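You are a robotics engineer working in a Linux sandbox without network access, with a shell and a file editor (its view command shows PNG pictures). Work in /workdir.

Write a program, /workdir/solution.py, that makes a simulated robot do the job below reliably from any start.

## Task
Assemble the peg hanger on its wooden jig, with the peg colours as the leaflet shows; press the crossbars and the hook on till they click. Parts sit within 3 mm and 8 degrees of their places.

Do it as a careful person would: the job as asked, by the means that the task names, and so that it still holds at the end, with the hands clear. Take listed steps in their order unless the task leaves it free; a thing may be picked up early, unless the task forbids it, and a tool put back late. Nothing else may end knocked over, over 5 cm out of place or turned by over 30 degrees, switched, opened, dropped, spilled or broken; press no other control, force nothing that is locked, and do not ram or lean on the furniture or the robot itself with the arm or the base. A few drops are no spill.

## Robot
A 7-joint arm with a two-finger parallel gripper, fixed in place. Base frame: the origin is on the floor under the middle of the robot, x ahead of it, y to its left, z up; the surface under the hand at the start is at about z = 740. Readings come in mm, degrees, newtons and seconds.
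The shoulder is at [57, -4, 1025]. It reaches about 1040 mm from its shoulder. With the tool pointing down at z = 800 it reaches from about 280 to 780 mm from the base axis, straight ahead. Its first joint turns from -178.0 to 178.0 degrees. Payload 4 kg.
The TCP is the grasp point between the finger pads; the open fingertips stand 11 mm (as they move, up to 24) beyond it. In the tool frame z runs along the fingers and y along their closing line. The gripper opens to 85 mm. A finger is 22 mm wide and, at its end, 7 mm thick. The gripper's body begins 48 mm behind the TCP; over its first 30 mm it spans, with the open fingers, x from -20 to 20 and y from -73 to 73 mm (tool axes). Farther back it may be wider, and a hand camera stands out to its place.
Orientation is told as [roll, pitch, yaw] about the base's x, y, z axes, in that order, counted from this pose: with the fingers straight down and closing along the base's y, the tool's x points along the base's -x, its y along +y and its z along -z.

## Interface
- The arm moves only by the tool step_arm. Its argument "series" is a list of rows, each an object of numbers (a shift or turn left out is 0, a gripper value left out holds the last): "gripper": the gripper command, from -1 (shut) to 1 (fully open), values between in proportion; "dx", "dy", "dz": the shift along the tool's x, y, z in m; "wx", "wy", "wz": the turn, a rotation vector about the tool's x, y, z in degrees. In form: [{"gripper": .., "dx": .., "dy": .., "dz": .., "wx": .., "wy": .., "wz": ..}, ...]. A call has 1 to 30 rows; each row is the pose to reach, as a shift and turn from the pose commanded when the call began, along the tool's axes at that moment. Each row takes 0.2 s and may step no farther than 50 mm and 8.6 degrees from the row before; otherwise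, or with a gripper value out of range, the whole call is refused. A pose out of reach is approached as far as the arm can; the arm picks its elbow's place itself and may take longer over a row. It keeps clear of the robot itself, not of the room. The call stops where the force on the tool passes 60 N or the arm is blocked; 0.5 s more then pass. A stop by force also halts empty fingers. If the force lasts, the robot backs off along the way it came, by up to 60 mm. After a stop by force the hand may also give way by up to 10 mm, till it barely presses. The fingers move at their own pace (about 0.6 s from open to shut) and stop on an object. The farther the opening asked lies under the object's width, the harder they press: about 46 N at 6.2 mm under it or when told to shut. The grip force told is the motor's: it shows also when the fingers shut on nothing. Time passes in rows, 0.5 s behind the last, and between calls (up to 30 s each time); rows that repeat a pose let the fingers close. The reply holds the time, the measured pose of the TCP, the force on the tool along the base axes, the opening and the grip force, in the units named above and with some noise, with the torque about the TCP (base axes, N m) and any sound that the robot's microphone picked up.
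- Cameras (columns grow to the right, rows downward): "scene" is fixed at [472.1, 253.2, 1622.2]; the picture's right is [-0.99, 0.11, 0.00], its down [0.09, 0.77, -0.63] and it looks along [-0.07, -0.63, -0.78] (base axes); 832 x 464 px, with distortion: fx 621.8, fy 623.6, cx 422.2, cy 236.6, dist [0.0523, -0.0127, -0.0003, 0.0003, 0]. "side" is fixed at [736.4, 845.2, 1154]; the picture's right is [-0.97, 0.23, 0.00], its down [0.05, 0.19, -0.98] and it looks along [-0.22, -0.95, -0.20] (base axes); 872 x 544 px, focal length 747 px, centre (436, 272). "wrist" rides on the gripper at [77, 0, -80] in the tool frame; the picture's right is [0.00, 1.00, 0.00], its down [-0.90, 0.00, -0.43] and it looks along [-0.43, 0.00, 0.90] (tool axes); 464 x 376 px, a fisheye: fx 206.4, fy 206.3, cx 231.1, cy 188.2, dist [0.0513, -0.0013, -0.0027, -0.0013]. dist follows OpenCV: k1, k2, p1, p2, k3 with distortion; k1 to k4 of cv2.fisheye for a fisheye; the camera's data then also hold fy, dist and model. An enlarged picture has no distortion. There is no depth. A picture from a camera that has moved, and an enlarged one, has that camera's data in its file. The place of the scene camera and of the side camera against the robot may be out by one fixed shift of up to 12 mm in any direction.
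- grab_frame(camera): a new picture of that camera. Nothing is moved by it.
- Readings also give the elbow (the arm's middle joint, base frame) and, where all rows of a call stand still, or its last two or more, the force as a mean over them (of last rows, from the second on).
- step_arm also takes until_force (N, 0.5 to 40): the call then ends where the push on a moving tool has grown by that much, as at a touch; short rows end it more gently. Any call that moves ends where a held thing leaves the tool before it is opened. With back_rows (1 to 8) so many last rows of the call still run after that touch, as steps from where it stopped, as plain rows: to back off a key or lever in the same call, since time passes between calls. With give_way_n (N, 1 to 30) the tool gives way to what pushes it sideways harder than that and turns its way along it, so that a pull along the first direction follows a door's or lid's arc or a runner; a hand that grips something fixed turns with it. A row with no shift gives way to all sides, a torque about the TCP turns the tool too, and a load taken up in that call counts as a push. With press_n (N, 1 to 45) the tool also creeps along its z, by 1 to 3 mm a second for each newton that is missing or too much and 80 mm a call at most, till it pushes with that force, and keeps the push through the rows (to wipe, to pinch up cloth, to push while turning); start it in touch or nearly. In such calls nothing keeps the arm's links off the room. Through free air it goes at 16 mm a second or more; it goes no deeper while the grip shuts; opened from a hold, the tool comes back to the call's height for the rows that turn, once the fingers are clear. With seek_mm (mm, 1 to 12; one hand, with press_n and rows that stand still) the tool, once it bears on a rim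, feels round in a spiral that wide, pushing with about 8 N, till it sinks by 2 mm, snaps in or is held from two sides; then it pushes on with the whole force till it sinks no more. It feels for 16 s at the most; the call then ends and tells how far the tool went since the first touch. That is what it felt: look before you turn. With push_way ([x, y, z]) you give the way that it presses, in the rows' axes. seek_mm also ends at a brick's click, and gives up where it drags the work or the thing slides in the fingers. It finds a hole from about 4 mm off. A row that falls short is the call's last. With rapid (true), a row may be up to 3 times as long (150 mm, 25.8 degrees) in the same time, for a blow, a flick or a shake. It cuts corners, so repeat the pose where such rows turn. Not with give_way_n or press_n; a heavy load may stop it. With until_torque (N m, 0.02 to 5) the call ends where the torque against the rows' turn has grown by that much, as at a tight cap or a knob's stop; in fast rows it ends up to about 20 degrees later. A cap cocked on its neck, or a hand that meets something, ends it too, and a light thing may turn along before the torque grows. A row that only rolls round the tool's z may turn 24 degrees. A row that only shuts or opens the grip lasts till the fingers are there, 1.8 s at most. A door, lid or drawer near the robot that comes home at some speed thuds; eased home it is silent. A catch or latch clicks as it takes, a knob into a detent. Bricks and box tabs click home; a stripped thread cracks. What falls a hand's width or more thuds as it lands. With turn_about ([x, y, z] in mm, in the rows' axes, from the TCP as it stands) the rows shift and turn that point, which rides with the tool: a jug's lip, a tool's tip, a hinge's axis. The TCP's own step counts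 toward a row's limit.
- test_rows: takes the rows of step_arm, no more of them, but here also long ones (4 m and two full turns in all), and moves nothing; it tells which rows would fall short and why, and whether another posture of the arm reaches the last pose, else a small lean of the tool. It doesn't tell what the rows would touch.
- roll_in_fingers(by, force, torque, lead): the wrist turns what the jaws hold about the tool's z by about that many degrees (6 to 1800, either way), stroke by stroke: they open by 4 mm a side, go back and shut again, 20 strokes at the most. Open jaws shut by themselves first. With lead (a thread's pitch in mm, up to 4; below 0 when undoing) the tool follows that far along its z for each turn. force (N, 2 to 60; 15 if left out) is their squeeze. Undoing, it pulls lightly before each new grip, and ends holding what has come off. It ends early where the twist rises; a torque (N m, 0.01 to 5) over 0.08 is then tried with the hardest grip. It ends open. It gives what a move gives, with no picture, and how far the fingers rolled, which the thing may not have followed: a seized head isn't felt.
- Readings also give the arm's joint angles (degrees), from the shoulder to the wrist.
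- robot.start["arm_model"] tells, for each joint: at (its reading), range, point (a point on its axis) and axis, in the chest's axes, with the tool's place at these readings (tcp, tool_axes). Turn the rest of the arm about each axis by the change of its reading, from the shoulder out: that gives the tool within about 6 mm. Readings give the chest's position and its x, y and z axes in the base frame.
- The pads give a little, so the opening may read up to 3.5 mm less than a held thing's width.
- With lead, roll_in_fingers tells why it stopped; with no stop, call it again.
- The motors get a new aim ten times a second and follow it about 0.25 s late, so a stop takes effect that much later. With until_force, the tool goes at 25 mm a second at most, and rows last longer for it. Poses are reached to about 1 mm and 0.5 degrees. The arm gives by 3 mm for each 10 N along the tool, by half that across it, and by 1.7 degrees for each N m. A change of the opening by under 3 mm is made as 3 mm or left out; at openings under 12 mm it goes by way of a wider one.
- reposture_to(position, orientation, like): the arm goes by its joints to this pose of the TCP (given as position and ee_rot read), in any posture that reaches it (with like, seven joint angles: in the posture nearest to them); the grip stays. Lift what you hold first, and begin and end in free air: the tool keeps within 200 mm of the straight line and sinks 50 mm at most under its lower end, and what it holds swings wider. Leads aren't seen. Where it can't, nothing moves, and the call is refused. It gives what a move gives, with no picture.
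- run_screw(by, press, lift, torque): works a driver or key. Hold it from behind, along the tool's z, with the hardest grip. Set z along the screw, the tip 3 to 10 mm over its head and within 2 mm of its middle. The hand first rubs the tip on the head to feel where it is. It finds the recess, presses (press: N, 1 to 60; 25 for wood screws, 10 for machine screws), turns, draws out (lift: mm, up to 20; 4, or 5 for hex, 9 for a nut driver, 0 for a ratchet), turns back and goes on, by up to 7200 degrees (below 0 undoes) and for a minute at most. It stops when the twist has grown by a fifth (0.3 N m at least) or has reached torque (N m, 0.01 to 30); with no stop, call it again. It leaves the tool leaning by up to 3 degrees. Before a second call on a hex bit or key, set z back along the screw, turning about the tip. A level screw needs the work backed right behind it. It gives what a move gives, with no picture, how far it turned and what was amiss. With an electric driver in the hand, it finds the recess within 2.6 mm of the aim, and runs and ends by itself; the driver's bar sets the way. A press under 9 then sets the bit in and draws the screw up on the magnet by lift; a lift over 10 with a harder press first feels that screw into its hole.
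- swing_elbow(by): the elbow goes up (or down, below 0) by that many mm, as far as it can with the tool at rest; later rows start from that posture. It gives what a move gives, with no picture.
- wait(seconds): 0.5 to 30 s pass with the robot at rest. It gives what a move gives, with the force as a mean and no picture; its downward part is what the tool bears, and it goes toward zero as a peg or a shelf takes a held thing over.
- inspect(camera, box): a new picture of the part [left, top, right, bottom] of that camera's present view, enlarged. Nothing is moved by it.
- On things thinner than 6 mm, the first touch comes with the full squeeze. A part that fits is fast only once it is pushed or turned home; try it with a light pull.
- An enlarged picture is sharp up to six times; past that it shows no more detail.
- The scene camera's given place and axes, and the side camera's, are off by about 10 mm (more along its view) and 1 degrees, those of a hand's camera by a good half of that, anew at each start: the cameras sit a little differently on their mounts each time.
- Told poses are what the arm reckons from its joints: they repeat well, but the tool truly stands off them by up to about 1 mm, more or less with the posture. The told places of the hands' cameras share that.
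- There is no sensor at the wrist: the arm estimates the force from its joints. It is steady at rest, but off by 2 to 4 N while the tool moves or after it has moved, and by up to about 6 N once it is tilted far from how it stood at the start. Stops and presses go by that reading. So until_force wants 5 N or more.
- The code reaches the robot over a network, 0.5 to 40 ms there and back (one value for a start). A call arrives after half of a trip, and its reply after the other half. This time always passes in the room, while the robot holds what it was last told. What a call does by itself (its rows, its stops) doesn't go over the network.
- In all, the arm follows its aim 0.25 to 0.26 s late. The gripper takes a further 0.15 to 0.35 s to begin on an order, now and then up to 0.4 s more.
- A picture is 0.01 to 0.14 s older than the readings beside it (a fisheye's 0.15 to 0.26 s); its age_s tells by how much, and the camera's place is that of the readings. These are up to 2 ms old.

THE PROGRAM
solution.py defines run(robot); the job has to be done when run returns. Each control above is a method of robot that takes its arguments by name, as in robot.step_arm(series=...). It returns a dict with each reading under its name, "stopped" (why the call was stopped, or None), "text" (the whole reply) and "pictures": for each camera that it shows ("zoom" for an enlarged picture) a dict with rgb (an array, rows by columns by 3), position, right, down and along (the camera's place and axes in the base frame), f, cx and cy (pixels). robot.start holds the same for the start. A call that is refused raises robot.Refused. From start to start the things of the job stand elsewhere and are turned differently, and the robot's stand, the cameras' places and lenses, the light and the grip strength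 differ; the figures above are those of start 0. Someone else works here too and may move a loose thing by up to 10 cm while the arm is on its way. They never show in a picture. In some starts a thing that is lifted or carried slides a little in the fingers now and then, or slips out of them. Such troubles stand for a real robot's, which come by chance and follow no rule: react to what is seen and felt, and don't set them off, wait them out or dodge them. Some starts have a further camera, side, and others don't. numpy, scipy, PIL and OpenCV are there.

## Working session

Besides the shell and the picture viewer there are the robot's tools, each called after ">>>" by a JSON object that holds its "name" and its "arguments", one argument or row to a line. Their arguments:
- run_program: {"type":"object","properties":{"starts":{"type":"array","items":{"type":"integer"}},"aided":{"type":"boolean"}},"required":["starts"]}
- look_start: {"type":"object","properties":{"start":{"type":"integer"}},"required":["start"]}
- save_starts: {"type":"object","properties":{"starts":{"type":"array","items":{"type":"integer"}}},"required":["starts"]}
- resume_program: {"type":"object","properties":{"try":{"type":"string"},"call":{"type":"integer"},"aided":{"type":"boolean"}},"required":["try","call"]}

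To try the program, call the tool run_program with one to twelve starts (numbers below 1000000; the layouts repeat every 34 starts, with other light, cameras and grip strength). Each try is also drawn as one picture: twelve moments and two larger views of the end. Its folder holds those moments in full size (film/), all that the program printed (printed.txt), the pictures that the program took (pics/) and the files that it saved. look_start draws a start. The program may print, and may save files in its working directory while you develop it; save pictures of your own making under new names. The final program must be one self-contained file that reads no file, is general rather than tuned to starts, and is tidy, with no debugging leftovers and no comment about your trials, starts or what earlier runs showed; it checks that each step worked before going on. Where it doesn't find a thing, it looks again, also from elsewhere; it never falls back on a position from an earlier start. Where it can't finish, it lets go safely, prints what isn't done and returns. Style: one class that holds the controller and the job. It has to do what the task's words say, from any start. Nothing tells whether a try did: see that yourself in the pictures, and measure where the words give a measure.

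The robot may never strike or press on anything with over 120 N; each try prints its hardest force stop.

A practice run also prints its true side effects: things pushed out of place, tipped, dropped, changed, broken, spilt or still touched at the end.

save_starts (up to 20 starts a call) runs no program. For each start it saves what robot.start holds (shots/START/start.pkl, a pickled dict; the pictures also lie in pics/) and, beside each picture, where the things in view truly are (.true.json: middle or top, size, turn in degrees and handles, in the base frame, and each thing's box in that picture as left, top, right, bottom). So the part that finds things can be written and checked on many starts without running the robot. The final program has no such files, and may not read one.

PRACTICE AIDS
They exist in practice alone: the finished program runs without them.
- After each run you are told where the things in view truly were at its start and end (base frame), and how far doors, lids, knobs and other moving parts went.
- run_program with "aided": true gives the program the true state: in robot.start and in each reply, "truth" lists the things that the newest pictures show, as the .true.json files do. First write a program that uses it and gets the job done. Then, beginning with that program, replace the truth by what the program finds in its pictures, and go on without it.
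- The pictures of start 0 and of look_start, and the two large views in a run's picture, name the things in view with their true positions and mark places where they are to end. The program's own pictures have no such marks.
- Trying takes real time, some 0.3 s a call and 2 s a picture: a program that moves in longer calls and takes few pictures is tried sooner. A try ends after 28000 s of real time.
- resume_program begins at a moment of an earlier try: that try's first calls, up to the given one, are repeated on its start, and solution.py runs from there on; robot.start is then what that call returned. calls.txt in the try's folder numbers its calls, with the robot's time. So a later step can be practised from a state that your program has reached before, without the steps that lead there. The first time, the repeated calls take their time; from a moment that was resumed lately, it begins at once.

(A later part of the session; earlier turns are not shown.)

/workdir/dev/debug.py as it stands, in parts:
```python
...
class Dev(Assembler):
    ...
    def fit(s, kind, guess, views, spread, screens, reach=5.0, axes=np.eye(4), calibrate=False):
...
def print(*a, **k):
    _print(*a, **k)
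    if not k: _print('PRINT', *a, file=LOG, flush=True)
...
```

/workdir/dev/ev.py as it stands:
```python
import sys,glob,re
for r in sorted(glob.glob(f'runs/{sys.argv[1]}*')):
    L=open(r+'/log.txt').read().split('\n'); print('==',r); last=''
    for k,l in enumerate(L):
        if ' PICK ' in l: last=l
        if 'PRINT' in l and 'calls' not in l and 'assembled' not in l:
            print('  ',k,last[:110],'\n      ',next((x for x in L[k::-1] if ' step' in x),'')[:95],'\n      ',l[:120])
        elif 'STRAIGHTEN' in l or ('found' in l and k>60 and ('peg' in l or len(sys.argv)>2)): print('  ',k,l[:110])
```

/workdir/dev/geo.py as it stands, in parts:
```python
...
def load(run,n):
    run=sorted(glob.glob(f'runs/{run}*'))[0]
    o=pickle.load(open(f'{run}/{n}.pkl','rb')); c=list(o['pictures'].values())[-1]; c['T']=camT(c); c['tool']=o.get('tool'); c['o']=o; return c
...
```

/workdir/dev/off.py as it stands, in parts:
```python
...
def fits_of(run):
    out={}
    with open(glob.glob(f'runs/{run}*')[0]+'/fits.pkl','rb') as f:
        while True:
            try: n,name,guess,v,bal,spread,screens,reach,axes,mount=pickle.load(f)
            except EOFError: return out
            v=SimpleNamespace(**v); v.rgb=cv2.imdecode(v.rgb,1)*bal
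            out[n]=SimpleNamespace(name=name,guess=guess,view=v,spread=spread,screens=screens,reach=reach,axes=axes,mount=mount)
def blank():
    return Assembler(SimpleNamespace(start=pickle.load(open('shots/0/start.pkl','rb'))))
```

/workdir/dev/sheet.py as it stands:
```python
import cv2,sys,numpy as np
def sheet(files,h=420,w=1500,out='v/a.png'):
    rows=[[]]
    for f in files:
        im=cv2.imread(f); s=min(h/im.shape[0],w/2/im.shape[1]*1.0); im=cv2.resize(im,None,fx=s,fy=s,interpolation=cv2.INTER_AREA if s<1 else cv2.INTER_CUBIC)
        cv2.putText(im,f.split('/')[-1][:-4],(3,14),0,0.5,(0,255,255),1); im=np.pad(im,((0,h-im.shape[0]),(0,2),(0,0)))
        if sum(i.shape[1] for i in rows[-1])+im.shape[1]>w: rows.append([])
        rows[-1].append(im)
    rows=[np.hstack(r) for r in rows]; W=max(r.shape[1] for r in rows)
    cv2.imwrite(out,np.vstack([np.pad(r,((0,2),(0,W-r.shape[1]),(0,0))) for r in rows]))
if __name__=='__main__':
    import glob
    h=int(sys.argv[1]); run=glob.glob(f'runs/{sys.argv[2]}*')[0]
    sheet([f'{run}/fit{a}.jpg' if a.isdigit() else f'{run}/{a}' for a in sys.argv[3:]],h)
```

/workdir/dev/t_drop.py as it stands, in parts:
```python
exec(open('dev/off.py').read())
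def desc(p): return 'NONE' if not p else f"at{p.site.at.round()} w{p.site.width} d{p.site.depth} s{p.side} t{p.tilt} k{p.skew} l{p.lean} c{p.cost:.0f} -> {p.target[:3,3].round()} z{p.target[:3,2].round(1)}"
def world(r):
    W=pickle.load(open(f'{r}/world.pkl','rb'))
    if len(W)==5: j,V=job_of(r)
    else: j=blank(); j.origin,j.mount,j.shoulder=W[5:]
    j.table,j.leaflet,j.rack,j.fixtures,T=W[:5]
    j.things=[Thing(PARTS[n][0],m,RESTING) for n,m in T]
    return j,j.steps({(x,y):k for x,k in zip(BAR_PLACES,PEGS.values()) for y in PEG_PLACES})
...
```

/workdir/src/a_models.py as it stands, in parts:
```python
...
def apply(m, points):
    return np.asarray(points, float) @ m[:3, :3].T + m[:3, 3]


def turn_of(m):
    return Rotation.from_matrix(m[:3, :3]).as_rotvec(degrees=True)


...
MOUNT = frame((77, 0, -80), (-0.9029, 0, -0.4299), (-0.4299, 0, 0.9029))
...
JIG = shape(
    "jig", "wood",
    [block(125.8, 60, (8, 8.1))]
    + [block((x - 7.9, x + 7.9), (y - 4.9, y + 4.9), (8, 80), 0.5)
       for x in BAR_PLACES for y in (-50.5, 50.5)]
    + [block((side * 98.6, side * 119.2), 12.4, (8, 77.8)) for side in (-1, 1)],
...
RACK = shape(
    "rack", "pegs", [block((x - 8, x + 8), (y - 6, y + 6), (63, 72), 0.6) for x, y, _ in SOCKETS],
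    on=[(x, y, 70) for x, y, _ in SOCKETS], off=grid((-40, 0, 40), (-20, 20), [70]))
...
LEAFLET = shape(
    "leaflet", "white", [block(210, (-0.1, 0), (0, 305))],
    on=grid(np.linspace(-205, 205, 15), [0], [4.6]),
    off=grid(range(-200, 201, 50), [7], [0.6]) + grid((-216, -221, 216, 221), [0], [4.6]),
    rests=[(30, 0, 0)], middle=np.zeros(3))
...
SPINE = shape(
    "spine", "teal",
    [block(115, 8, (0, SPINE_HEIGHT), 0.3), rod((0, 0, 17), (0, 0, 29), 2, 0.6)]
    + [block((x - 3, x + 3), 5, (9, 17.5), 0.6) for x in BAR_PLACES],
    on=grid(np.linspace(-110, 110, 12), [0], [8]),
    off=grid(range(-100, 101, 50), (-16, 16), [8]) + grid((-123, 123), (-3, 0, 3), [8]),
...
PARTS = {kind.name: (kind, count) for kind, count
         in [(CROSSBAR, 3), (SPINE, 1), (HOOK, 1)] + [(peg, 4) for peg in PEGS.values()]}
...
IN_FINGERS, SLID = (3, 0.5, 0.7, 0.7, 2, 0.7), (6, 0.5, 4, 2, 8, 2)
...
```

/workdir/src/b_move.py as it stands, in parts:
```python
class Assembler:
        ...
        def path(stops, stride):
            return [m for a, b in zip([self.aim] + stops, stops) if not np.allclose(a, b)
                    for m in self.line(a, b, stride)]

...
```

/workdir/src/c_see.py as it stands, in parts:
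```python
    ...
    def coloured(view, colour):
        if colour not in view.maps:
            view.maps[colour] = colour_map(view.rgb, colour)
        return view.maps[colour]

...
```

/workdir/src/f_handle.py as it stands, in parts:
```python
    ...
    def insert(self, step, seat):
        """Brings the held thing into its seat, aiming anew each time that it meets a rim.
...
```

```bash
cd /workdir && python dev/ev.py 021 | cut -c1-130
```

```text
== runs/021_start36
   0 #0 STRAIGHTEN [120 -48 77 93 47 97 140]
   1 #2 STRAIGHTEN [-56 -10 -0 116 -7 49 15]
   126 #108 PICK crossbar [136 122.9 0][0 -0 -7.3] site [0 0 4] w 19 side -1 tilt 0 0 0 cost 2 -> [-75 0 80][-0 -0 -9 
       #112  step18 uf [135.6 120.1 32.3] psi 173 lean 1 err [-0.2 -2.7 6.4] 0.8 F [0 1 -1] op 27.3 st 
       PRINT the fingers met something near the crossbar
   254 #216 PICK red peg [-304.6 9.1 6][0 0.1 0.1] site [0 0 62] w 12 side -1 tilt 0 0 0 cost 4 -> [75 68 31][0 0 0] 
       #224  step15  [-39.1 39.9 197.5] psi -180 lean 0 err [-114.2 -10.1 10.5] 0.1 F [0 -2 -1] op 0.0 
       PRINT the arm was stopped on its way (stopped in row 9: the held thing left the tool; the commanded pose is now the meas
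   317 #269   found red peg [-108.3 37.1 5.7][28 78.9 -28.2]
   318 #216 PICK red peg [-304.6 9.1 6][0 0.1 0.1] site [0 0 62] w 12 side -1 tilt 0 0 0 cost 4 -> [75 68 31][0 0 0] 
       #268  step8 g85 [-254.5 131.1 195] psi 90 lean 25 err [0.5 0.1 0.1] 0.1 F [1 0 0] op 85.3   
       PRINT there is no way to take the red peg
   349 #294   found red peg [-78.7 14.9 65.1][-141.3 -55.3 18.5]
   350 #216 PICK red peg [-304.6 9.1 6][0 0.1 0.1] site [0 0 62] w 12 side -1 tilt 0 0 0 cost 4 -> [75 68 31][0 0 0] 
       #293  step8 g85 [-299.8 95.9 224.7] psi 90 lean 25 err [0.2 -0 -0.2] 0.2 F [1 1 0] op 85.3   
       PRINT there is no way to take the red peg
   385 #319   found red peg [106.9 -67.6 145.7][-171.8 -8.4 51.4]
   389 #319 PICK red peg [106.9 -67.6 145.7][-171.8 -8.4 51.4] site [0 0 62] w 12 side -1 tilt -4 15 18 cost 77 -> [2 
       #320  step20 g24 [71.6 -40 186.7] psi -10 lean 19 err [-0.1 -0.4 -0.2] 0.3 F [2 0 -1] op 23.9   
       PRINT the red peg is not where it should be
   454 #365   found red peg [-109.8 37.1 13][27.1 83.9 -28.5]
   455 #319 PICK red peg [106.9 -67.6 145.7][-171.8 -8.4 51.4] site [0 0 62] w 12 side -1 tilt -4 15 18 cost 77 -> [2 
       #364  step8 g85 [-254.6 130.4 195.1] psi 90 lean 25 err [0.4 -0.6 0.2] 0.2 F [0 -1 1] op 85.3   
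       PRINT there is no way to take the red peg
   456 #319 PICK red peg [106.9 -67.6 145.7][-171.8 -8.4 51.4] site [0 0 62] w 12 side -1 tilt -4 15 18 cost 77 -> [2 
       #364  step8 g85 [-254.6 130.4 195.1] psi 90 lean 25 err [0.4 -0.6 0.2] 0.2 F [0 -1 1] op 85.3   
       PRINT Not done: red peg, yellow peg, yellow peg, yellow peg, yellow peg, blue peg, blue peg, blue peg, blue peg, hook
== runs/021_start38
   45 #35 PICK hook [-50.6 -100.9 8.5][-82.7 20.6 -17.6] site [-8 0 65] w 11 side 1 tilt -4 0 0 cost 51 -> [327.9 72 
       #42  step3 g19 [-33 -39 38.9] psi 7 lean 4 err [0 -0.1 -0.1] 0.1 F [-2 -1 2] op 18.9   
       PRINT the fingers have missed the hook
   82 #61 PICK hook [-73.2 -92.4 8.4][-76.9 39.9 -34.3] site [-8 0 65] w 11 side 1 tilt 0 0 0 cost 45 -> [327.9 72.1 
       #67  step3 g19 [-29.7 -42.7 38.7] psi -18 lean 0 err [0 0.5 0.6] 0.3 F [0 -1 1] op 18.9   
       PRINT the fingers have missed the hook
   138 #86 PICK spine [317.6 -108.5 -0][0 -0 87] site [25 0 5] w 16 side 1 tilt 20 0 0 cost 13 -> [0 0 70][0 0 0] 
       #108  step6  [-0.2 -0.8 174] psi 0 lean 0 err [-0 -0.6 -0] 0.1 F [1 -2 -2] op 10.0   
       PRINT the spine is not where it should be
   145 #86 PICK spine [317.6 -108.5 -0][0 -0 87] site [25 0 5] w 16 side 1 tilt 20 0 0 cost 13 -> [0 0 70][0 0 0] 
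       #115  step20 g85 [16.1 30.7 247.2] psi 180 lean 15 err [-0.2 0.7 -0.6] 0.3 F [0 -1 0] op 85.2   
       PRINT a spine is out of its seat
   173 #86 PICK spine [317.6 -108.5 -0][0 -0 87] site [25 0 5] w 16 side 1 tilt 20 0 0 cost 13 -> [0 0 70][0 0 0] 
       #133  step8 g85 [-299.3 96.4 226] psi 90 lean 25 err [0.7 0.4 1] 0.1 F [-1 1 2] op 85.2   
       PRINT there is no way to take the spine
   203 #86 PICK spine [317.6 -108.5 -0][0 -0 87] site [25 0 5] w 16 side 1 tilt 20 0 0 cost 13 -> [0 0 70][0 0 0] 
       #152  step8 g85 [-300.1 95.5 224.8] psi 90 lean 25 err [-0.1 -0.5 -0.2] 0.4 F [-1 2 0] op 85.2  
       PRINT there is no way to take the spine
   233 #86 PICK spine [317.6 -108.5 -0][0 -0 87] site [25 0 5] w 16 side 1 tilt 20 0 0 cost 13 -> [0 0 70][0 0 0] 
       #171  step8 g85 [-299.5 95.7 225.2] psi 90 lean 25 err [0.5 -0.3 0.2] 0.1 F [0 1 -1] op 85.2   
       PRINT there is no way to take the spine
   234 #86 PICK spine [317.6 -108.5 -0][0 -0 87] site [25 0 5] w 16 side 1 tilt 20 0 0 cost 13 -> [0 0 70][0 0 0] 
       #171  step8 g85 [-299.5 95.7 225.2] psi 90 lean 25 err [0.5 -0.3 0.2] 0.1 F [0 1 -1] op 85.2   
       PRINT Not done: spine, crossbar, crossbar, crossbar, red peg, red peg, red peg, red peg, yellow peg, yellow peg, yellow 
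== runs/021_start42
   10 #16 STRAIGHTEN [-110 30 -87 98 7 72 70]
   411 #351 PICK hook [-377.8 -164.2 9.5][-32.6 114.5 -104.9] site [-14 0 59] w 11 side -1 tilt 20 0 0 cost 30 -> [26 
       #358  step3 g19 [-335.6 -206.6 28.3] psi 91 lean 20 err [-0.4 0.1 -0] 0.4 F [-1 0 0] op 18.9   
       PRINT the fingers have missed the hook
   424 #351 PICK hook [-377.8 -164.2 9.5][-32.6 114.5 -104.9] site [-14 0 59] w 11 side -1 tilt 20 0 0 cost 30 -> [26 
       #364  step20 g85 [15.7 30.7 247.6] psi 180 lean 15 err [-0.7 0.7 -0.2] 0.3 F [-1 -1 0] op 84.7  
       PRINT a red peg is out of its seat
   488 #402   found red peg [100.2 48.9 145][-23 -154.1 27.7]
   489 #351 PICK hook [-377.8 -164.2 9.5][-32.6 114.5 -104.9] site [-14 0 59] w 11 side -1 tilt 20 0 0 cost 30 -> [26 
       #401  step8 g85 [-254.9 139.7 198.1] psi 90 lean 20 err [0.1 -0.3 -0.4] 0.4 F [-1 0 2] op 84.7  
       PRINT there is no way to take the red peg
   512 #410 STRAIGHTEN [-103 26 -84 96 12 75 64]
   574 #448   found red peg [104.5 76.8 146.4][166 14.7 -45.8]
   578 #448 PICK red peg [104.5 76.8 146.4][166 14.7 -45.8] site [0 0 62] w 12 side 1 tilt 48 -30 -4 cost 87 -> [219  
       #450  step32 g30 [24.4 29.6 159.9] psi -139 lean 48 err [-0.1 0.3 0.7] 0.1 F [-2 -3 0] op 30.3  
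       PRINT the red peg is not where it should be
   582 #453 STRAIGHTEN [-93 57 -86 80 9 96 98]
   660 #498   found red peg [103.7 76.6 145.8][166.3 13.6 -45.3]
   664 #498 PICK red peg [103.7 76.6 145.8][166.3 13.6 -45.3] site [0 0 62] w 12 side -1 tilt -42 -30 10 cost 88 -> [ 
       #499  step19 g30 [23.5 40.4 164.7] psi 41 lean 43 err [0.2 0.5 -0.7] 0.2 F [-2 -1 -1] op 30.0   
       PRINT the red peg is not where it should be
   748 #545   found red peg [103.6 76.6 145.5][166.2 13.1 -45.3]
   752 #545 PICK red peg [103.6 76.6 145.5][166.2 13.1 -45.3] site [0 0 62] w 12 side -1 tilt -42 -30 10 cost 89 -> [ 
       #546  step19 g30 [23.3 40.2 165.4] psi 40 lean 43 err [0.3 -0.1 0.2] 0.3 F [-1 -1 0] op 29.6   
       PRINT the red peg is not where it should be
   827 #591   found red peg [100 40.2 148.1][169.6 15.9 -38.3]
   828 #545 PICK red peg [103.6 76.6 145.5][166.2 13.1 -45.3] site [0 0 62] w 12 side -1 tilt -42 -30 10 cost 89 -> [ 
       #590  step8 g85 [-255.1 140.1 197.6] psi 90 lean 20 err [-0.1 0.1 -0.9] 0.1 F [-2 0 0] op 85.1  
       PRINT there is no way to take the red peg
   829 #545 PICK red peg [103.6 76.6 145.5][166.2 13.1 -45.3] site [0 0 62] w 12 side -1 tilt -42 -30 10 cost 89 -> [ 
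       #590  step8 g85 [-255.1 140.1 197.6] psi 90 lean 20 err [-0.1 0.1 -0.9] 0.1 F [-2 0 0] op 85.1  
       PRINT Not done: red peg, hook
== runs/021_start44
   1  
       #2  step25 g85 [0 113.2 282.5] psi 90 lean 15 err [0 -0.4 -0.3] 0.3 F [0 -1 1] op 85.2   
       PRINT Not done: the whole hanger (the jig is not where it seemed to be)
== runs/021_start55
   161 #129 PICK red peg [-265 49.7 6][-0 0 0] site [0 0 62] w 12 side 1 tilt 0 0 0 cost 1 -> [75 -33 31][0 0 0] 
       #140  step3  [75.2 -49.5 175.7] psi -1 lean 1 err [0.1 0.5 -0.3] 0.6 F [2 0 0] op 12.0   
       PRINT the crossbar is not where it should be
   174 #129 PICK red peg [-265 49.7 6][-0 0 0] site [0 0 62] w 12 side 1 tilt 0 0 0 cost 1 -> [75 -33 31][0 0 0] 
       #152  step20 g85 [16.7 30.4 247.6] psi -180 lean 15 err [0.4 0.4 -0.2] 0.3 F [1 -1 0] op 85.1   
       PRINT a crossbar is out of its seat
   210 #171 PICK crossbar [-75.2 -0.5 79.9][-1.6 1.5 -90.1] site [0 0 4] w 19 side -1 tilt 0 0 0 cost 2 -> [75 0 80][ 
       #179  step7  [75.3 0.7 140.5] psi 90 lean 0 err [0.3 0.5 0.1] 0.2 F [2 0 0] op 18.9   
       PRINT the spine is not where it should be
   222 #171 PICK crossbar [-75.2 -0.5 79.9][-1.6 1.5 -90.1] site [0 0 4] w 19 side -1 tilt 0 0 0 cost 2 -> [75 0 80][ 
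       #192  step20 g85 [16.2 29.6 247.4] psi -180 lean 15 err [-0.1 -0.4 -0.4] 0.3 F [1 -1 1] op 84.9 
       PRINT a spine is out of its seat
   224 #171 PICK crossbar [-75.2 -0.5 79.9][-1.6 1.5 -90.1] site [0 0 4] w 19 side -1 tilt 0 0 0 cost 2 -> [75 0 80][ 
       #192  step20 g85 [16.2 29.6 247.4] psi -180 lean 15 err [-0.1 -0.4 -0.4] 0.3 F [1 -1 1] op 84.9 
       PRINT a crossbar is out of its seat
   226 #171 PICK crossbar [-75.2 -0.5 79.9][-1.6 1.5 -90.1] site [0 0 4] w 19 side -1 tilt 0 0 0 cost 2 -> [75 0 80][ 
       #192  step20 g85 [16.2 29.6 247.4] psi -180 lean 15 err [-0.1 -0.4 -0.4] 0.3 F [1 -1 1] op 84.9 
       PRINT a crossbar is out of its seat
   279 #228 PICK crossbar [211.5 -8.8 10.2][-0.2 0.3 -119.9] site [0 0 4] w 19 side -1 tilt 0 0 0 cost 1 -> [75 0 80] 
       #229  step16 g29 [211.7 -9 106.6] psi 60 lean 0 err [0.2 -0.2 0.6] 0.2 F [2 0 0] op 28.8   
       PRINT the crossbar is not where it should be
   324 #255 PICK crossbar [74.3 -0.1 81][5 5.1 89.9] site [0 0 4] w 19 side 1 tilt 0 0 0 cost 6 -> [75 0 80][0 0 90] 
       #262  step4  [75.2 -0.5 141.4] psi 90 lean 1 err [0.2 -0.2 -0.2] 0.3 F [1 1 -1] op 19.1   
       PRINT the spine is not where it should be
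   338 #255 PICK crossbar [74.3 -0.1 81][5 5.1 89.9] site [0 0 4] w 19 side 1 tilt 0 0 0 cost 6 -> [75 0 80][0 0 90] 
       #277  step20 g85 [16.4 30.3 247.4] psi -180 lean 15 err [0.1 0.3 -0.4] 0.3 F [1 -1 1] op 84.9   
       PRINT a spine is out of its seat
   341 #279 STRAIGHTEN [-90 36 -72 78 21 84 67]
   383 #298 PICK spine [147.5 32.4 41.4][21 1 145.8] site [25 0 5] w 16 side 1 tilt 0 0 0 cost 8 -> [0 0 70][0 0 0] 
       #307  step31  [30.6 -0.5 122.1] psi 0 lean 17 err [0.3 -0.5 0.5] 0.2 F [-1 2 1] op 16.3   
       PRINT the jig is not where it should be
   483 #298 PICK spine [147.5 32.4 41.4][21 1 145.8] site [25 0 5] w 16 side 1 tilt 0 0 0 cost 8 -> [0 0 70][0 0 0] 
       #370  step7 g85 [-310.4 69.8 210.2] psi 90 lean 25 err [-0.2 -0.1 0.3] 0.0 F [1 1 2] op 85.1   
       PRINT no spine is to be found
   484 #298 PICK spine [147.5 32.4 41.4][21 1 145.8] site [25 0 5] w 16 side 1 tilt 0 0 0 cost 8 -> [0 0 70][0 0 0] 
       #370  step7 g85 [-310.4 69.8 210.2] psi 90 lean 25 err [-0.2 -0.1 0.3] 0.0 F [1 1 2] op 85.1   
       PRINT Not done: spine, crossbar, crossbar, crossbar, red peg, red peg, red peg, red peg, yellow peg, yellow peg, yellow 
== runs/021_start61
   38  
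       #34  step10 g85 [-80.5 2.9 138.5] psi 90 lean 20 err [0 -0.2 0.5] 0.2 F [0 1 2] op 85.1   
       PRINT there is no way to take the hook
   69  
       #53  step8 g85 [-299.8 95.7 224.2] psi 90 lean 25 err [0.2 -0.2 -0.8] 0.3 F [0 1 1] op 85.1   
       PRINT there is no way to take the hook
   103 #73 PICK spine [331 -115.4 0][0 -0 96.5] site [50 0 5] w 16 side 1 tilt 20 0 0 cost 17 -> [0 0 70][0 0 0] 
       #74  step20 g26 [322.3 -40.6 94.3] psi 97 lean 20 err [-0.2 -0.1 0.2] 0.1 F [1 2 2] op 25.9   
       PRINT the spine is not where it should be
   137 #94 PICK spine [330.8 -115.3 -0][0 -0 96.5] site [50 0 5] w 16 side 1 tilt 20 0 0 cost 17 -> [0 0 70][0 0 0] 
       #95  step20 g26 [322.2 -41.1 94] psi 96 lean 20 err [-0.1 -0.7 -0.1] 0.2 F [0 1 2] op 26.5   
       PRINT the spine is not where it should be
   171 #115 PICK spine [330.6 -115.6 -0][0 -0 96.5] site [50 0 5] w 16 side 1 tilt 20 0 0 cost 17 -> [0 0 70][0 0 0] 
       #116  step20 g26 [322 -41.3 95.3] psi 96 lean 20 err [-0.1 -0.6 1.2] 0.2 F [0 1 1] op 26.5   
       PRINT the spine is not where it should be
   205 #136 PICK spine [330.9 -115.4 0][0 -0 96.5] site [50 0 5] w 16 side 1 tilt 20 0 0 cost 17 -> [0 0 70][0 0 0] 
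       #137  step20 g26 [322.5 -40.2 94.2] psi 96 lean 20 err [0.2 0.3 0.1] 0.4 F [0 1 2] op 26.5   
       PRINT the spine is not where it should be
   206 #136 PICK spine [330.9 -115.4 0][0 -0 96.5] site [50 0 5] w 16 side 1 tilt 20 0 0 cost 17 -> [0 0 70][0 0 0] 
       #137  step20 g26 [322.5 -40.2 94.2] psi 96 lean 20 err [0.2 0.3 0.1] 0.4 F [0 1 2] op 26.5   
       PRINT Not done: spine, crossbar, crossbar, crossbar, red peg, red peg, red peg, red peg, yellow peg, yellow peg, yellow 
```

View /workdir/runs/021_start55/film.png

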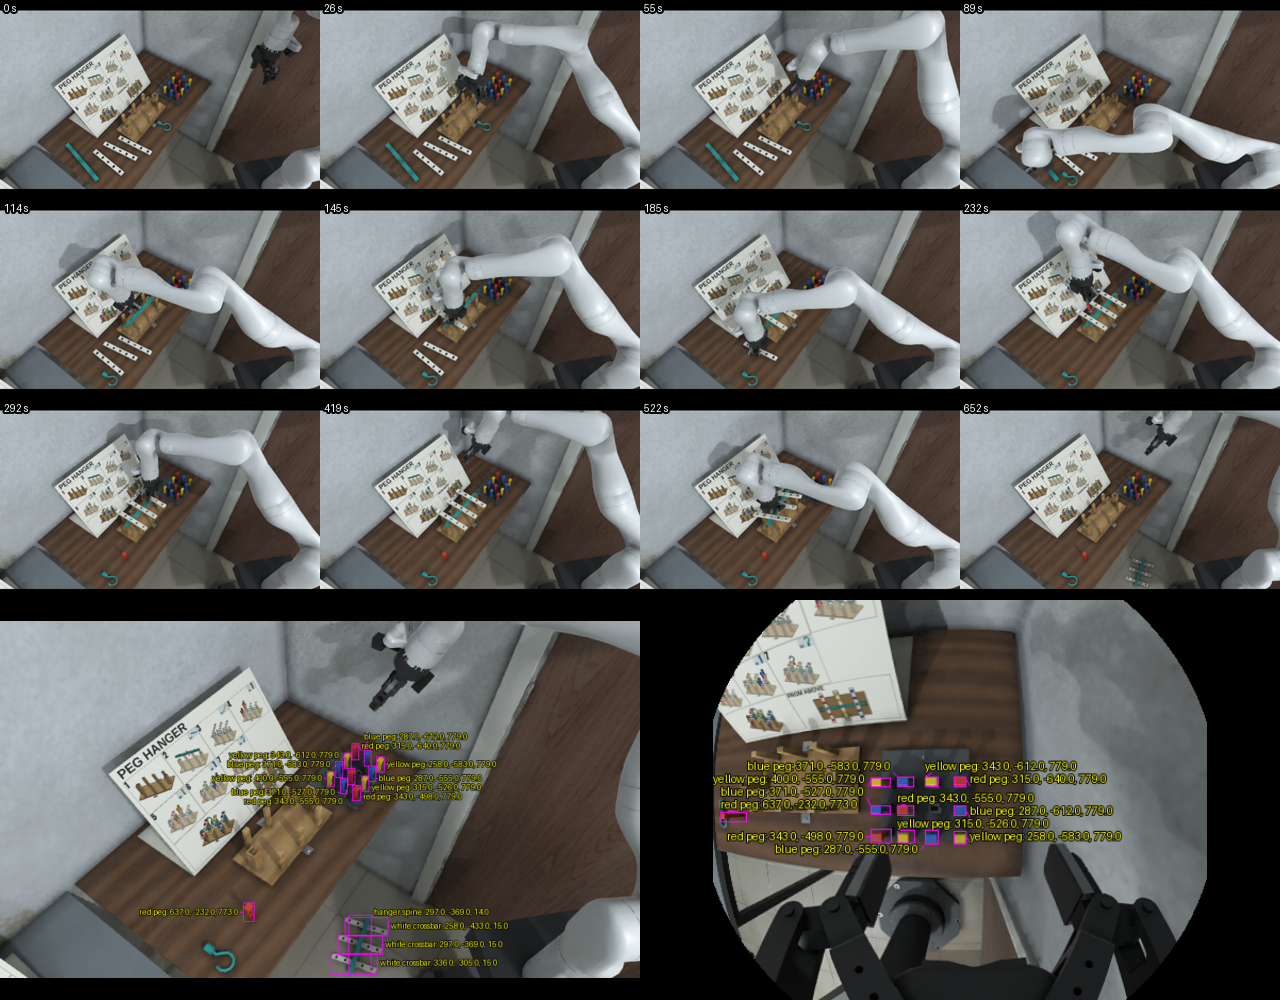

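```bash
cd /workdir && sed -n '152,178p' runs/021_start55/log.txt | grep -v " step" | cut -c1-140; echo; sed -n '98,103p' runs/021_start61/log.txt | cut -c1-140; echo; sed -n '412,426p' runs/021_start42/log.txt | grep -v " step" | cut -c1-140; echo; sed -n '108,138p' runs/021_start38/log.txt | cut -c1-150
```

```text
#135 INSERT red peg
#137  fit35 red peg v1 sup 0.97 [0 -0.4 83.1][1.2 179.9 0.4] d [0.2 -0.1 0] [0 -0.1 -0.8]
#141  fit36 red peg v1 sup 0.73 [-0.1 0.7 83][1 179.8 -0.6] d [-0.1 0.1 0] [0.1 -0.2 0.1]
#141  fit37 crossbar v1 sup 0.05 [75.7 0.1 80][0 0 -90.1] d [0.7 0.1 0] [0 -0 -0.1]
PRINT the crossbar is not where it should be
#147 REVIEW
#153  fit38 spine v3 sup 0.97 [0.2 -0.5 70.4][-0.1 -0.5 0.1] d [0.1 -0.5 0.4] [-0.1 -0.5 0.1]
#153  fit39 crossbar v3 sup 0.94 [75.8 -0.3 82.5][6.2 -6.3 -90] d [0.2 -0.3 2.4] [-0 -8 -0.2]
PRINT a crossbar is out of its seat
#153  fit40 crossbar v3 sup 0.86 [1.1 -0.3 80.7][4.4 -4.5 -89.8] d [0.7 -0.3 0.7] [-0.1 -5.7 0.1]
#153  fit41 crossbar v3 sup 0.95 [-74.6 -0.3 80.8][1.5 1.7 89.9] d [0.6 -0.3 0.8] [-0.1 2 -0.1]
#153 SURVEY

#73   found crossbar [169.8 63 0][0 0 -82.9]
#73   found spine [331 -115.4 0][0 -0 96.5]
#73   found hook [47 -75.3 9.5][-69.6 -77.8 71.3]
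#73 PICK spine [331 -115.4 0][0 -0 96.5] site [50 0 5] w 16 side 1 tilt 20 0 0 cost 17 -> [0 0 70][0 0 0]
#74  step20 g26 [322.3 -40.6 94.3] psi 97 lean 20 err [-0.2 -0.1 0.2] 0.1 F [1 2 2] op 25.9  
#75  fit42 spine v1 sup 0.00 [331 -115.4 0][0 -0 96.5] d [0 0 0] [-0 0 0]

PRINT the fingers have missed the hook
#359 REVIEW
#365  fit99 spine v3 sup 0.98 [0.6 -0 70.1][0.3 0.7 -0.1] d [0.8 -0.1 0.1] [0.3 0.7 -0.1]
#365  fit100 crossbar v3 sup 0.81 [74.2 -0.5 81.2][0.6 -0.7 -90] d [-0.8 -0.5 1.2] [-0.1 -0.8 0]
#365  fit101 crossbar v3 sup 0.75 [-0.5 -0.6 81.3][-0 -0.1 -89.8] d [-0.5 -0.6 1.3] [-0.1 -0.1 0.2]
#365  fit102 crossbar v3 sup 0.78 [-75.6 -0.5 81.2][3.2 3.4 90.2] d [-0.3 -0.5 1.2] [-0.1 4.2 0.2]
#365  fit103 red peg v3 sup 0.71 [73.8 -33.3 33][-0.1 -0.1 -0.5] d [-1.3 -0.2 2] [-0.1 -0.1 -0.5]
#365  fit104 red peg v3 sup 0.68 [74.7 32.5 32.7][0.1 -0.3 1.2] d [-0.4 -0.6 1.7] [0.1 -0.3 1.2]
#365  fit105 red peg v3 sup 0.74 [73.4 -67.8 33.7][-0.2 -0.1 -179.3] d [-1.5 0.3 2.7] [-0 0.1 0.7]
PRINT a red peg is out of its seat
#365  fit106 red peg v3 sup 0.81 [73.8 68.3 33.1][1 0.2 3] d [-1 -0.3 2.1] [1 0.2 3]

#86   found crossbar [3.2 131.8 -0][-0 0 4.3]
#86   found crossbar [153.9 68.6 -0][-0 0 91.2]
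#86   found crossbar [217.2 65.8 0][0 0 -73.2]
#86   found spine [317.6 -108.5 -0][0 -0 87]
#86   found hook [-70.7 -100.3 8.1][-80 34 -31.2]
#86 PICK spine [317.6 -108.5 -0][0 -0 87] site [25 0 5] w 16 side 1 tilt 20 0 0 cost 13 -> [0 0 70][0 0 0]
#87  step20 g26 [320.2 -57 94.5] psi 87 lean 20 err [-0 1.2 0.4] 0.2 F [-1 1 2] op 26.4  
#88  fit41 spine v1 sup 0.93 [318 -108.4 0][0 -0 87.3] d [0.4 0.2 0] [-0 0 0.3]
#89  step3  [320 -61.2 84.8] psi 87 lean 20 err [-0.3 0.3 0.1] 0.3 F [-1 1 3] op 26.4  
#90  step18 uf [319.9 -82.1 28.4] psi 87 lean 20 err [0.6 -0.2 0.1] 0.3 F [-2 1 2] op 26.4  
#91  step3 g0 [319.4 -82.1 28.5] psi 87 lean 20 err [0.1 -0.1 0.2] 0.5 F [-1 0 1] op 16.0  
#92  step7  [319.5 -82.2 68.4] psi 87 lean 20 err [0.3 -0.2 0.1] 0.5 F [0 0 -1] op 16.0  
#92 INSERT spine
#94  step25  [26.5 -0.3 122.5] psi -0 lean 19 err [0.1 -0.3 -0] 0.3 F [-1 -2 0] op 16.0  
#95  fit42 spine v1 sup 0.00 [25.7 -0.1 28.8][0.6 178.2 0.5] d [-0.1 -0 0.2] [0 -1.7 -0.4]
#96  fit78 jig v1 sup 0.80 [-0.3 -0.2 0][-0 0.1 0] d [-0.2 -0.2 0] [-0 0.1 0]
#97  step3  [20.1 -0.2 117.2] psi -0 lean 18 err [-0.8 0.1 0.4] 0.2 F [-1 0 0] op 16.0  
#98  step3  [20.3 -0 117] psi -0 lean 18 err [-0.7 0.2 0.2] 0.2 F [-1 0 0] op 16.0  
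#99  step8 uf [21.1 -0.2 110.4] psi -0 lean 18 err [0.2 0.1 0.1] 0.4 F [0 0 2] op 16.0  
#100  step9 uf [21.4 -0 102.4] psi -0 lean 18 err [0.5 0.2 0.1] 0.5 F [1 0 3] op 16.0  
#100   in at [0.2 0.2 -2.2][-0.1 0.5 0.1]
#101  step1  [21.4 -0 102.5] psi -0 lean 18 err [-0 0 1.6] 0.1 F [0 -1 4] op 16.0  
#102  step3 g24 [21.5 0.2 102.4] psi -0 lean 18 err [0.1 0.2 1.5] 0.1 F [0 -1 0] op 23.6  
#103  step8  [43.8 0.2 168.1] psi -0 lean 18 err [0.6 0.2 -0.8] 0.1 F [1 -1 0] op 23.6  
#104  fit79 spine v1 sup 0.40 [-1 0.5 66.8][0.3 1.9 0.1] d [-0.3 0.7 -3.2] [0.3 1.8 0]
#104 PRESS_HOME
#105  step6 g10 [0.3 0.6 174] psi 0 lean 0 err [0.5 0.9 -0] 0.1 F [2 0 1] op 9.5  
#106  step3  [0 -0.6 168.7] psi 0 lean 0 err [0.2 -0.4 -0.3] 0.1 F [2 1 1] op 9.5  
#107  step20 uf [-0.1 -0.6 108.1] psi 0 lean 0 err [0 -0.4 4.1] 0.1 F [-1 2 6] op 10.0  
#108  step6  [-0.2 -0.8 174] psi 0 lean 0 err [-0 -0.6 -0] 0.1 F [1 -2 -2] op 10.0  
#109  fit80 spine v1 sup 0.00 [-0 -1 74][-0.2 -0.4 2.2] d [0 -0.7 4] [-0.2 -0.5 2.1]
```

```bash
cd /workdir && python - <<'E'
import sys; sys.path.insert(0,'dev')
from sheet import sheet
sheet(['runs/021_start55/fit37.jpg','runs/021_start61/fit42.jpg','runs/021_start38/fit42.jpg','runs/021_start38/fit79.jpg','runs/021_start38/fit80.jpg']+sorted(__import__('glob').glob('runs/021_start44/pics/*.png'))[-1:],h=440)
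E
ls runs/021_start44/pics
```

```text
000_scene.json
000_scene.png
000_side.json
000_side.png
000_wrist.json
000_wrist.png
004_zoom.json
004_zoom.png
```

View /workdir/v/a.png

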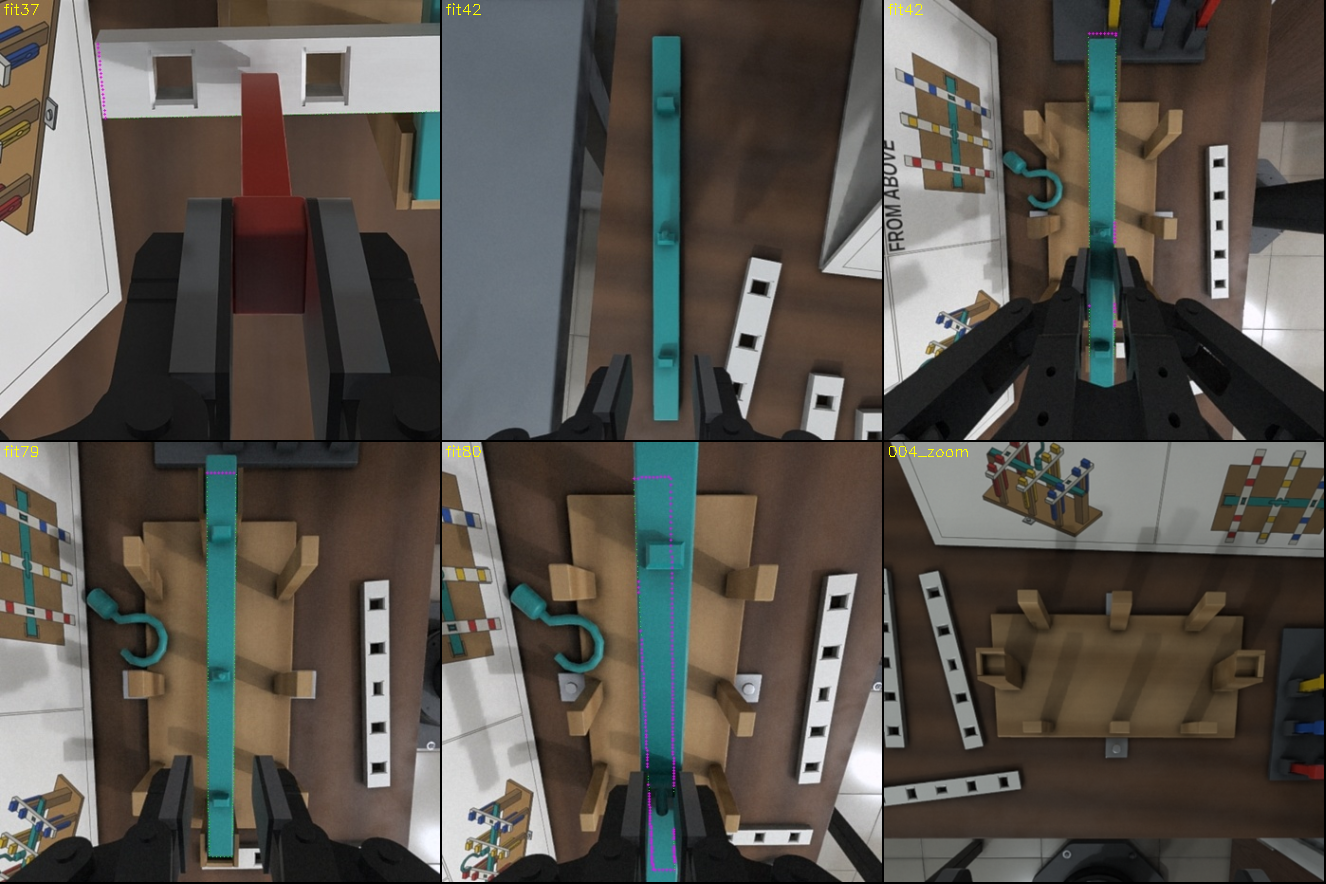

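```bash
cd /workdir && python - <<'E'
exec(open('dev/t_drop.py').read().split("if __name__")[0])
for r in sorted(glob.glob('runs/021*/world.pkl')):
    W=pickle.load(open(r,'rb')); print(r[5:16],W[6][:3,3],turn_of(inv(MOUNT)@W[6]),W[0].ravel(),W[1][:3,3],apply(inv(W[5]),W[7]))
E
sed -n '45,54p' runs/021_start38/log.txt | cut -c1-130; sed -n '403,411p' runs/021_start42/log.txt | cut -c1-130;sed -n '38,45p' runs/021_start38/log.txt | cut -c1-130; sed -n '75,82p' runs/021_start38/log.txt | cut -c1-130; grep -A8 "PICK hook" runs/021_start55/log.txt | cut -c1-130 | head -9; python dev/t_one.py 021_start38 3 42
```

```text
021_start36 [ 71.92  -1.41 -77.49] [-0.05  0.39 -0.2 ] [-412. -312.  372.  172.] [  20.51 -110.34    0.  ] [ 66.3  592.16 285.48]
021_start38 [ 70.16  -2.18 -77.71] [ 0.05 -0.47 -0.25] [-412. -312.  372.  172.] [  20.16 -109.73    0.  ] [ 20.18 642.32 285.2 ]
021_start42 [ 72.31  -2.65 -73.58] [-0.03 -0.09 -0.11] [-412. -308.  372.  172.] [  87.33 -115.65    0.  ] [-81.43 542.69 284.9 ]
021_start55 [ 76.16  -4.19 -76.88] [-0.19 -0.35  0.05] [-412. -308.  372.  172.] [  -1.2  -103.21    0.  ] [-33.   642.29 285.24]
021_start61 [ 73.24   5.13 -82.93] [ 0.09 -0.08 -0.13] [-412. -312.  372.  172.] [  20.46 -110.28    0.  ] [-36.07 642.56 284.89]
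#42  step3 g19 [-33 -39 38.9] psi 7 lean 4 err [0 -0.1 -0.1] 0.1 F [-2 -1 2] op 18.9  
PRINT the fingers have missed the hook
#43  step8  [-32.8 -39.2 99.1] psi 7 lean 4 err [0.3 -0.1 0.2] 0.0 F [0 0 -1] op 18.9  
#43 REVIEW
#43 SURVEY
#44  step20 g85 [330.6 95.4 224.7] psi 90 lean 25 err [0.6 -0.5 -0.2] 0.3 F [-1 1 0] op 85.2  
#46  step8 g85 [371.1 -75.9 224.8] psi 90 lean 25 err [-0.1 0.2 -0.1] 0.3 F [-1 -1 1] op 85.2  
#48  step8 g85 [200.3 -34.6 225.1] psi 90 lean 25 err [0.3 -0.6 0.2] 0.2 F [0 2 0] op 85.2  
#50  step7 g85 [129.7 106.2 224.8] psi 90 lean 25 err [-0.3 0.2 -0.1] 0.2 F [-1 1 2] op 85.2  
#52  step9 g85 [-39.8 -35 224.6] psi 90 lean 25 err [0.2 -1 -0.3] 0.2 F [0 0 -1] op 85.2  
#351  fit97 blue peg v1 sup 0.66 [-75.4 67.9 31.5][-0.1 0.4 0.5] d [0.4 0.2 0.5] [-0.1 0.4 0.3]
#351 PICK hook [-377.8 -164.2 9.5][-32.6 114.5 -104.9] site [-14 0 59] w 11 side -1 tilt 20 0 0 cost 30 -> [269.8 103.1 9.5][-31 -
#352  step21 g19 [-335.2 -183.1 93.8] psi 92 lean 20 err [0.8 -0.4 -0.3] 0.2 F [-2 -1 0] op 19.6  
#353  fit98 hook v1 sup 0.79 [-377.3 -163.9 9.5][-32.1 114.9 -105.3] d [0.1 0.1 0] [0 -0 -0.6]
#354  step3  [-334.8 -186.3 83.9] psi 91 lean 20 err [0.9 -0.1 -0.8] 0.2 F [-2 -1 1] op 19.6  
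#355  step3  [-335.7 -186.9 85] psi 91 lean 20 err [-0.1 -0.7 0.3] 0.2 F [-2 -1 0] op 19.6  
#356  step17 uf [-335.6 -206.6 28.2] psi 91 lean 20 err [-0.4 0.1 -0.1] 0.4 F [-1 0 0] op 19.6  
#357  step3 g0 [-335.6 -206.6 28.3] psi 91 lean 20 err [-0.4 0.1 -0] 0.4 F [-1 -1 1] op 6.3  
#358  step3 g19 [-335.6 -206.6 28.3] psi 91 lean 20 err [-0.4 0.1 -0] 0.4 F [-1 0 0] op 18.9  
#35 PICK hook [-50.6 -100.9 8.5][-82.7 20.6 -17.6] site [-8 0 65] w 11 side 1 tilt -4 0 0 cost 51 -> [327.9 72.1 9.5][-72.9 -72.9 
#36  step20 g19 [-37 -39.3 107.4] psi 5 lean 4 err [-0.1 0.2 0.4] 0.4 F [-2 -1 1] op 18.9  
#37  fit15 hook v1 sup 0.93 [-50.1 -100.9 7.6][-80.6 18.9 -16.9] d [-0.3 0.1 0.6] [2.1 -1.2 1.3]
#38  step3  [-38.2 -39.5 99.1] psi 7 lean 4 err [-1 -0.1 0.3] 0.2 F [-1 -1 0] op 18.9  
#39  step3  [-36.9 -39.8 98.4] psi 7 lean 4 err [0.3 -0.3 -0.4] 0.2 F [-1 -2 0] op 18.9  
#40  step17 uf [-32.7 -38.7 39.1] psi 7 lean 4 err [0.3 0.2 0.1] 0.2 F [-1 -1 1] op 18.9  
#41  step3 g0 [-33.2 -38.9 40] psi 7 lean 4 err [-0.1 0.1 1] 0.1 F [-1 0 4] op 0.0  
#42  step3 g19 [-33 -39 38.9] psi 7 lean 4 err [0 -0.1 -0.1] 0.1 F [-2 -1 2] op 18.9  
#61   found hook [-73.2 -92.4 8.4][-76.9 39.9 -34.3]
#61 PICK hook [-73.2 -92.4 8.4][-76.9 39.9 -34.3] site [-8 0 65] w 11 side 1 tilt 0 0 0 cost 45 -> [327.9 72.1 9.5][-72.9 -72.9 66
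#62  step24 g19 [-29.1 -43.6 107.3] psi -18 lean 0 err [0.6 0.3 0.7] 0.4 F [0 -1 0] op 19.6  
#63  fit28 hook v1 sup 0.91 [-72.7 -92.1 9.3][-76.3 39.8 -33.4] d [0.3 0.6 1.2] [0.8 0.1 0.6]
#64  step3  [-29.7 -43.1 98.9] psi -18 lean 0 err [0 0.1 0.8] 0.3 F [0 0 0] op 19.6  
#65  step18 uf [-29.3 -43.1 38] psi -18 lean 0 err [0.4 0.1 -0.1] 0.3 F [1 -1 1] op 19.6  
#66  step3 g0 [-29.3 -43.5 39.3] psi -18 lean 0 err [0.4 -0.3 1.2] 0.3 F [1 -1 2] op 0.0  
#67  step3 g19 [-29.7 -42.7 38.7] psi -18 lean 0 err [0 0.5 0.6] 0.3 F [0 -1 1] op 18.9  
#35 PICK hook [-22.4 78.2 9.5][-94.9 -4.6 4.2] site [0 0 10] w 16 side -1 tilt 10 0 0 cost 44 -> [312.1 36.1 9.5][-95 -0 -0]
#36  step7 g26 [-24.9 103.4 97] psi 96 lean 10 err [-0 -0.2 -0.1] 0.3 F [2 1 3] op 26.0  
#37  fit16 hook v1 sup 0.84 [-22.5 78.4 9.5][-94.9 -4.7 4.3] d [-0.2 0.2 0] [0 -0 0.2]
#38  step3  [-25.1 102.3 87.6] psi 95 lean 10 err [-0.2 0.2 0.4] 0.3 F [1 1 1] op 26.0  
#39  step20 uf [-24.1 91.1 25.6] psi 96 lean 10 err [-0.3 0 1.4] 0.3 F [0 0 4] op 25.5  
#40  step3  [-23.8 91.2 28.7] psi 96 lean 10 err [0 -0.6 0.6] 0.3 F [0 0 -1] op 26.0  
#41  step3  [-23.9 91.1 28.8] psi 96 lean 10 err [-0 -0.6 0.7] 0.3 F [0 0 -1] op 26.0  
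#42  step3  [-24.3 91.9 27.6] psi 96 lean 10 err [-0.5 0.2 -0.5] 0.5 F [1 -1 0] op 26.0  
#43  step3 g0 [-24.3 91.9 27.7] psi 96 lean 10 err [-0.3 0.1 -0.2] 0.3 F [0 -1 0] op 16.1  
42 spine 0.0 [25.75 -0.14 28.79] [  0.57 178.2    0.46] (464, 464, 3) 198
```

View /workdir/v/a.png

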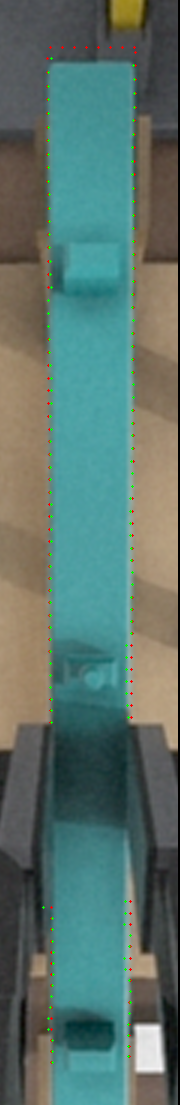

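```bash
cd /workdir && python - <<'E'
exec(open('dev/off.py').read())
KINDS={k.name:k for k in [JIG,RACK,LEAFLET]+[p[0] for p in PARTS.values()]}
j=blank(); f=fits_of('021_start38')[42]; j.mount=f.mount
e0=j.edges
def edges(view,colour,spots,normals,reach):
    o,g=e0(view,colour,spots,normals,reach); end=abs(normals[:,1])>0.8
    print('reach',reach,'end',end.sum(),g[end].sum(),np.median(o[end]).round(1),'row',spots[end,1].round()[:1],'sides',(~end).sum(),g[~end].sum(),np.median(o[~end&g&(normals[:,0]>0)]).round(1),np.median(o[~end&g&(normals[:,0]<0)]).round(1))
    return o,g
j.edges=edges
m,s=j.fit(SPINE,f.guess,[f.view],f.spread,f.screens,f.reach,f.axes)
j.edges=e0
print('in-grip deltas')
for r in sorted(glob.glob('runs/0[12]*/fits.pkl')):
    run=r.split('/')[1]
    if run<'016': continue
    out=[]
    for n,f in fits_of(run).items():
        if tuple(f.spread)!=IN_FINGERS: continue
        j.mount=f.mount; k=KINDS[f.name]; f.view.maps={}
        if k.slides:
            dark=np.interp(f.view.rgb.min(2),(30,65,140,200),(0.65,0.3,0.3,0)); f.view.maps[k.colour]=np.float32(np.maximum(j.coloured(f.view,k.colour),dark))
        m,s=j.fit(k,f.guess,[f.view],f.spread,f.screens,f.reach,f.axes)
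        a=inv(f.axes); d=apply(a@m,k.middle)-apply(a@f.guess,k.middle); t=turn_of(a@m@inv(f.guess)@f.axes)
        if s<0.6 or norm(d)>1.2 or norm(t)>1.3: out.append(f'{n}{f.name[:4]} s{s:.2f} {d.round(1)}{t.round(1)}')
    print(run,*out,sep='\n   ')
E
```

```text
reach 8 end 7 0 -9.3 row [28.] sides 140 135 -1.1 -0.2
reach 5 end 7 0 -280757.0 row [32.] sides 139 136 -0.5 -0.5
reach 3 end 7 0 -188030.4 row [34.] sides 138 135 -0.4 -0.5
reach 3 end 7 0 -917075.1 row [35.] sides 139 136 -0.3 -0.4
reach 3 end 7 0 -1.8285524e+06 row [35.] sides 138 136 -0.4 -0.4
in-grip deltas
019_start0
   54red  s0.95 [1.4 0.  0.4][-0.1 -0.7 -0.1]
020_start0
   34hook s0.90 [0.2 0.1 0. ][ 0.6  0.2 -1.4]
   36hook s0.51 [ 0.2 -0.3 -0.1][-0.2 -0.3 -0.1]
020_start3
   17hook s0.80 [ 0.1  0.2 -2.1][ 1.2  1.1 -1.5]
   68cros s0.26 [ 3.   0.1 -0.9][ 0. -1. -0.]
   122hook s0.51 [ 1.1  0.2 -0. ][-0.3  0.5  0.5]
021_start36
   17hook s0.79 [-0.1  0.2 -2.3][ 1.6  2.2 -1.9]
021_start38
   42spin s0.00 [-0.1 -0.   0.2][ 0.  -1.7 -0.4]
021_start42
021_start55
   111spin s0.00 [-0.5  0.1  0.4][-0.  -2.5  1.1]
021_start61
```

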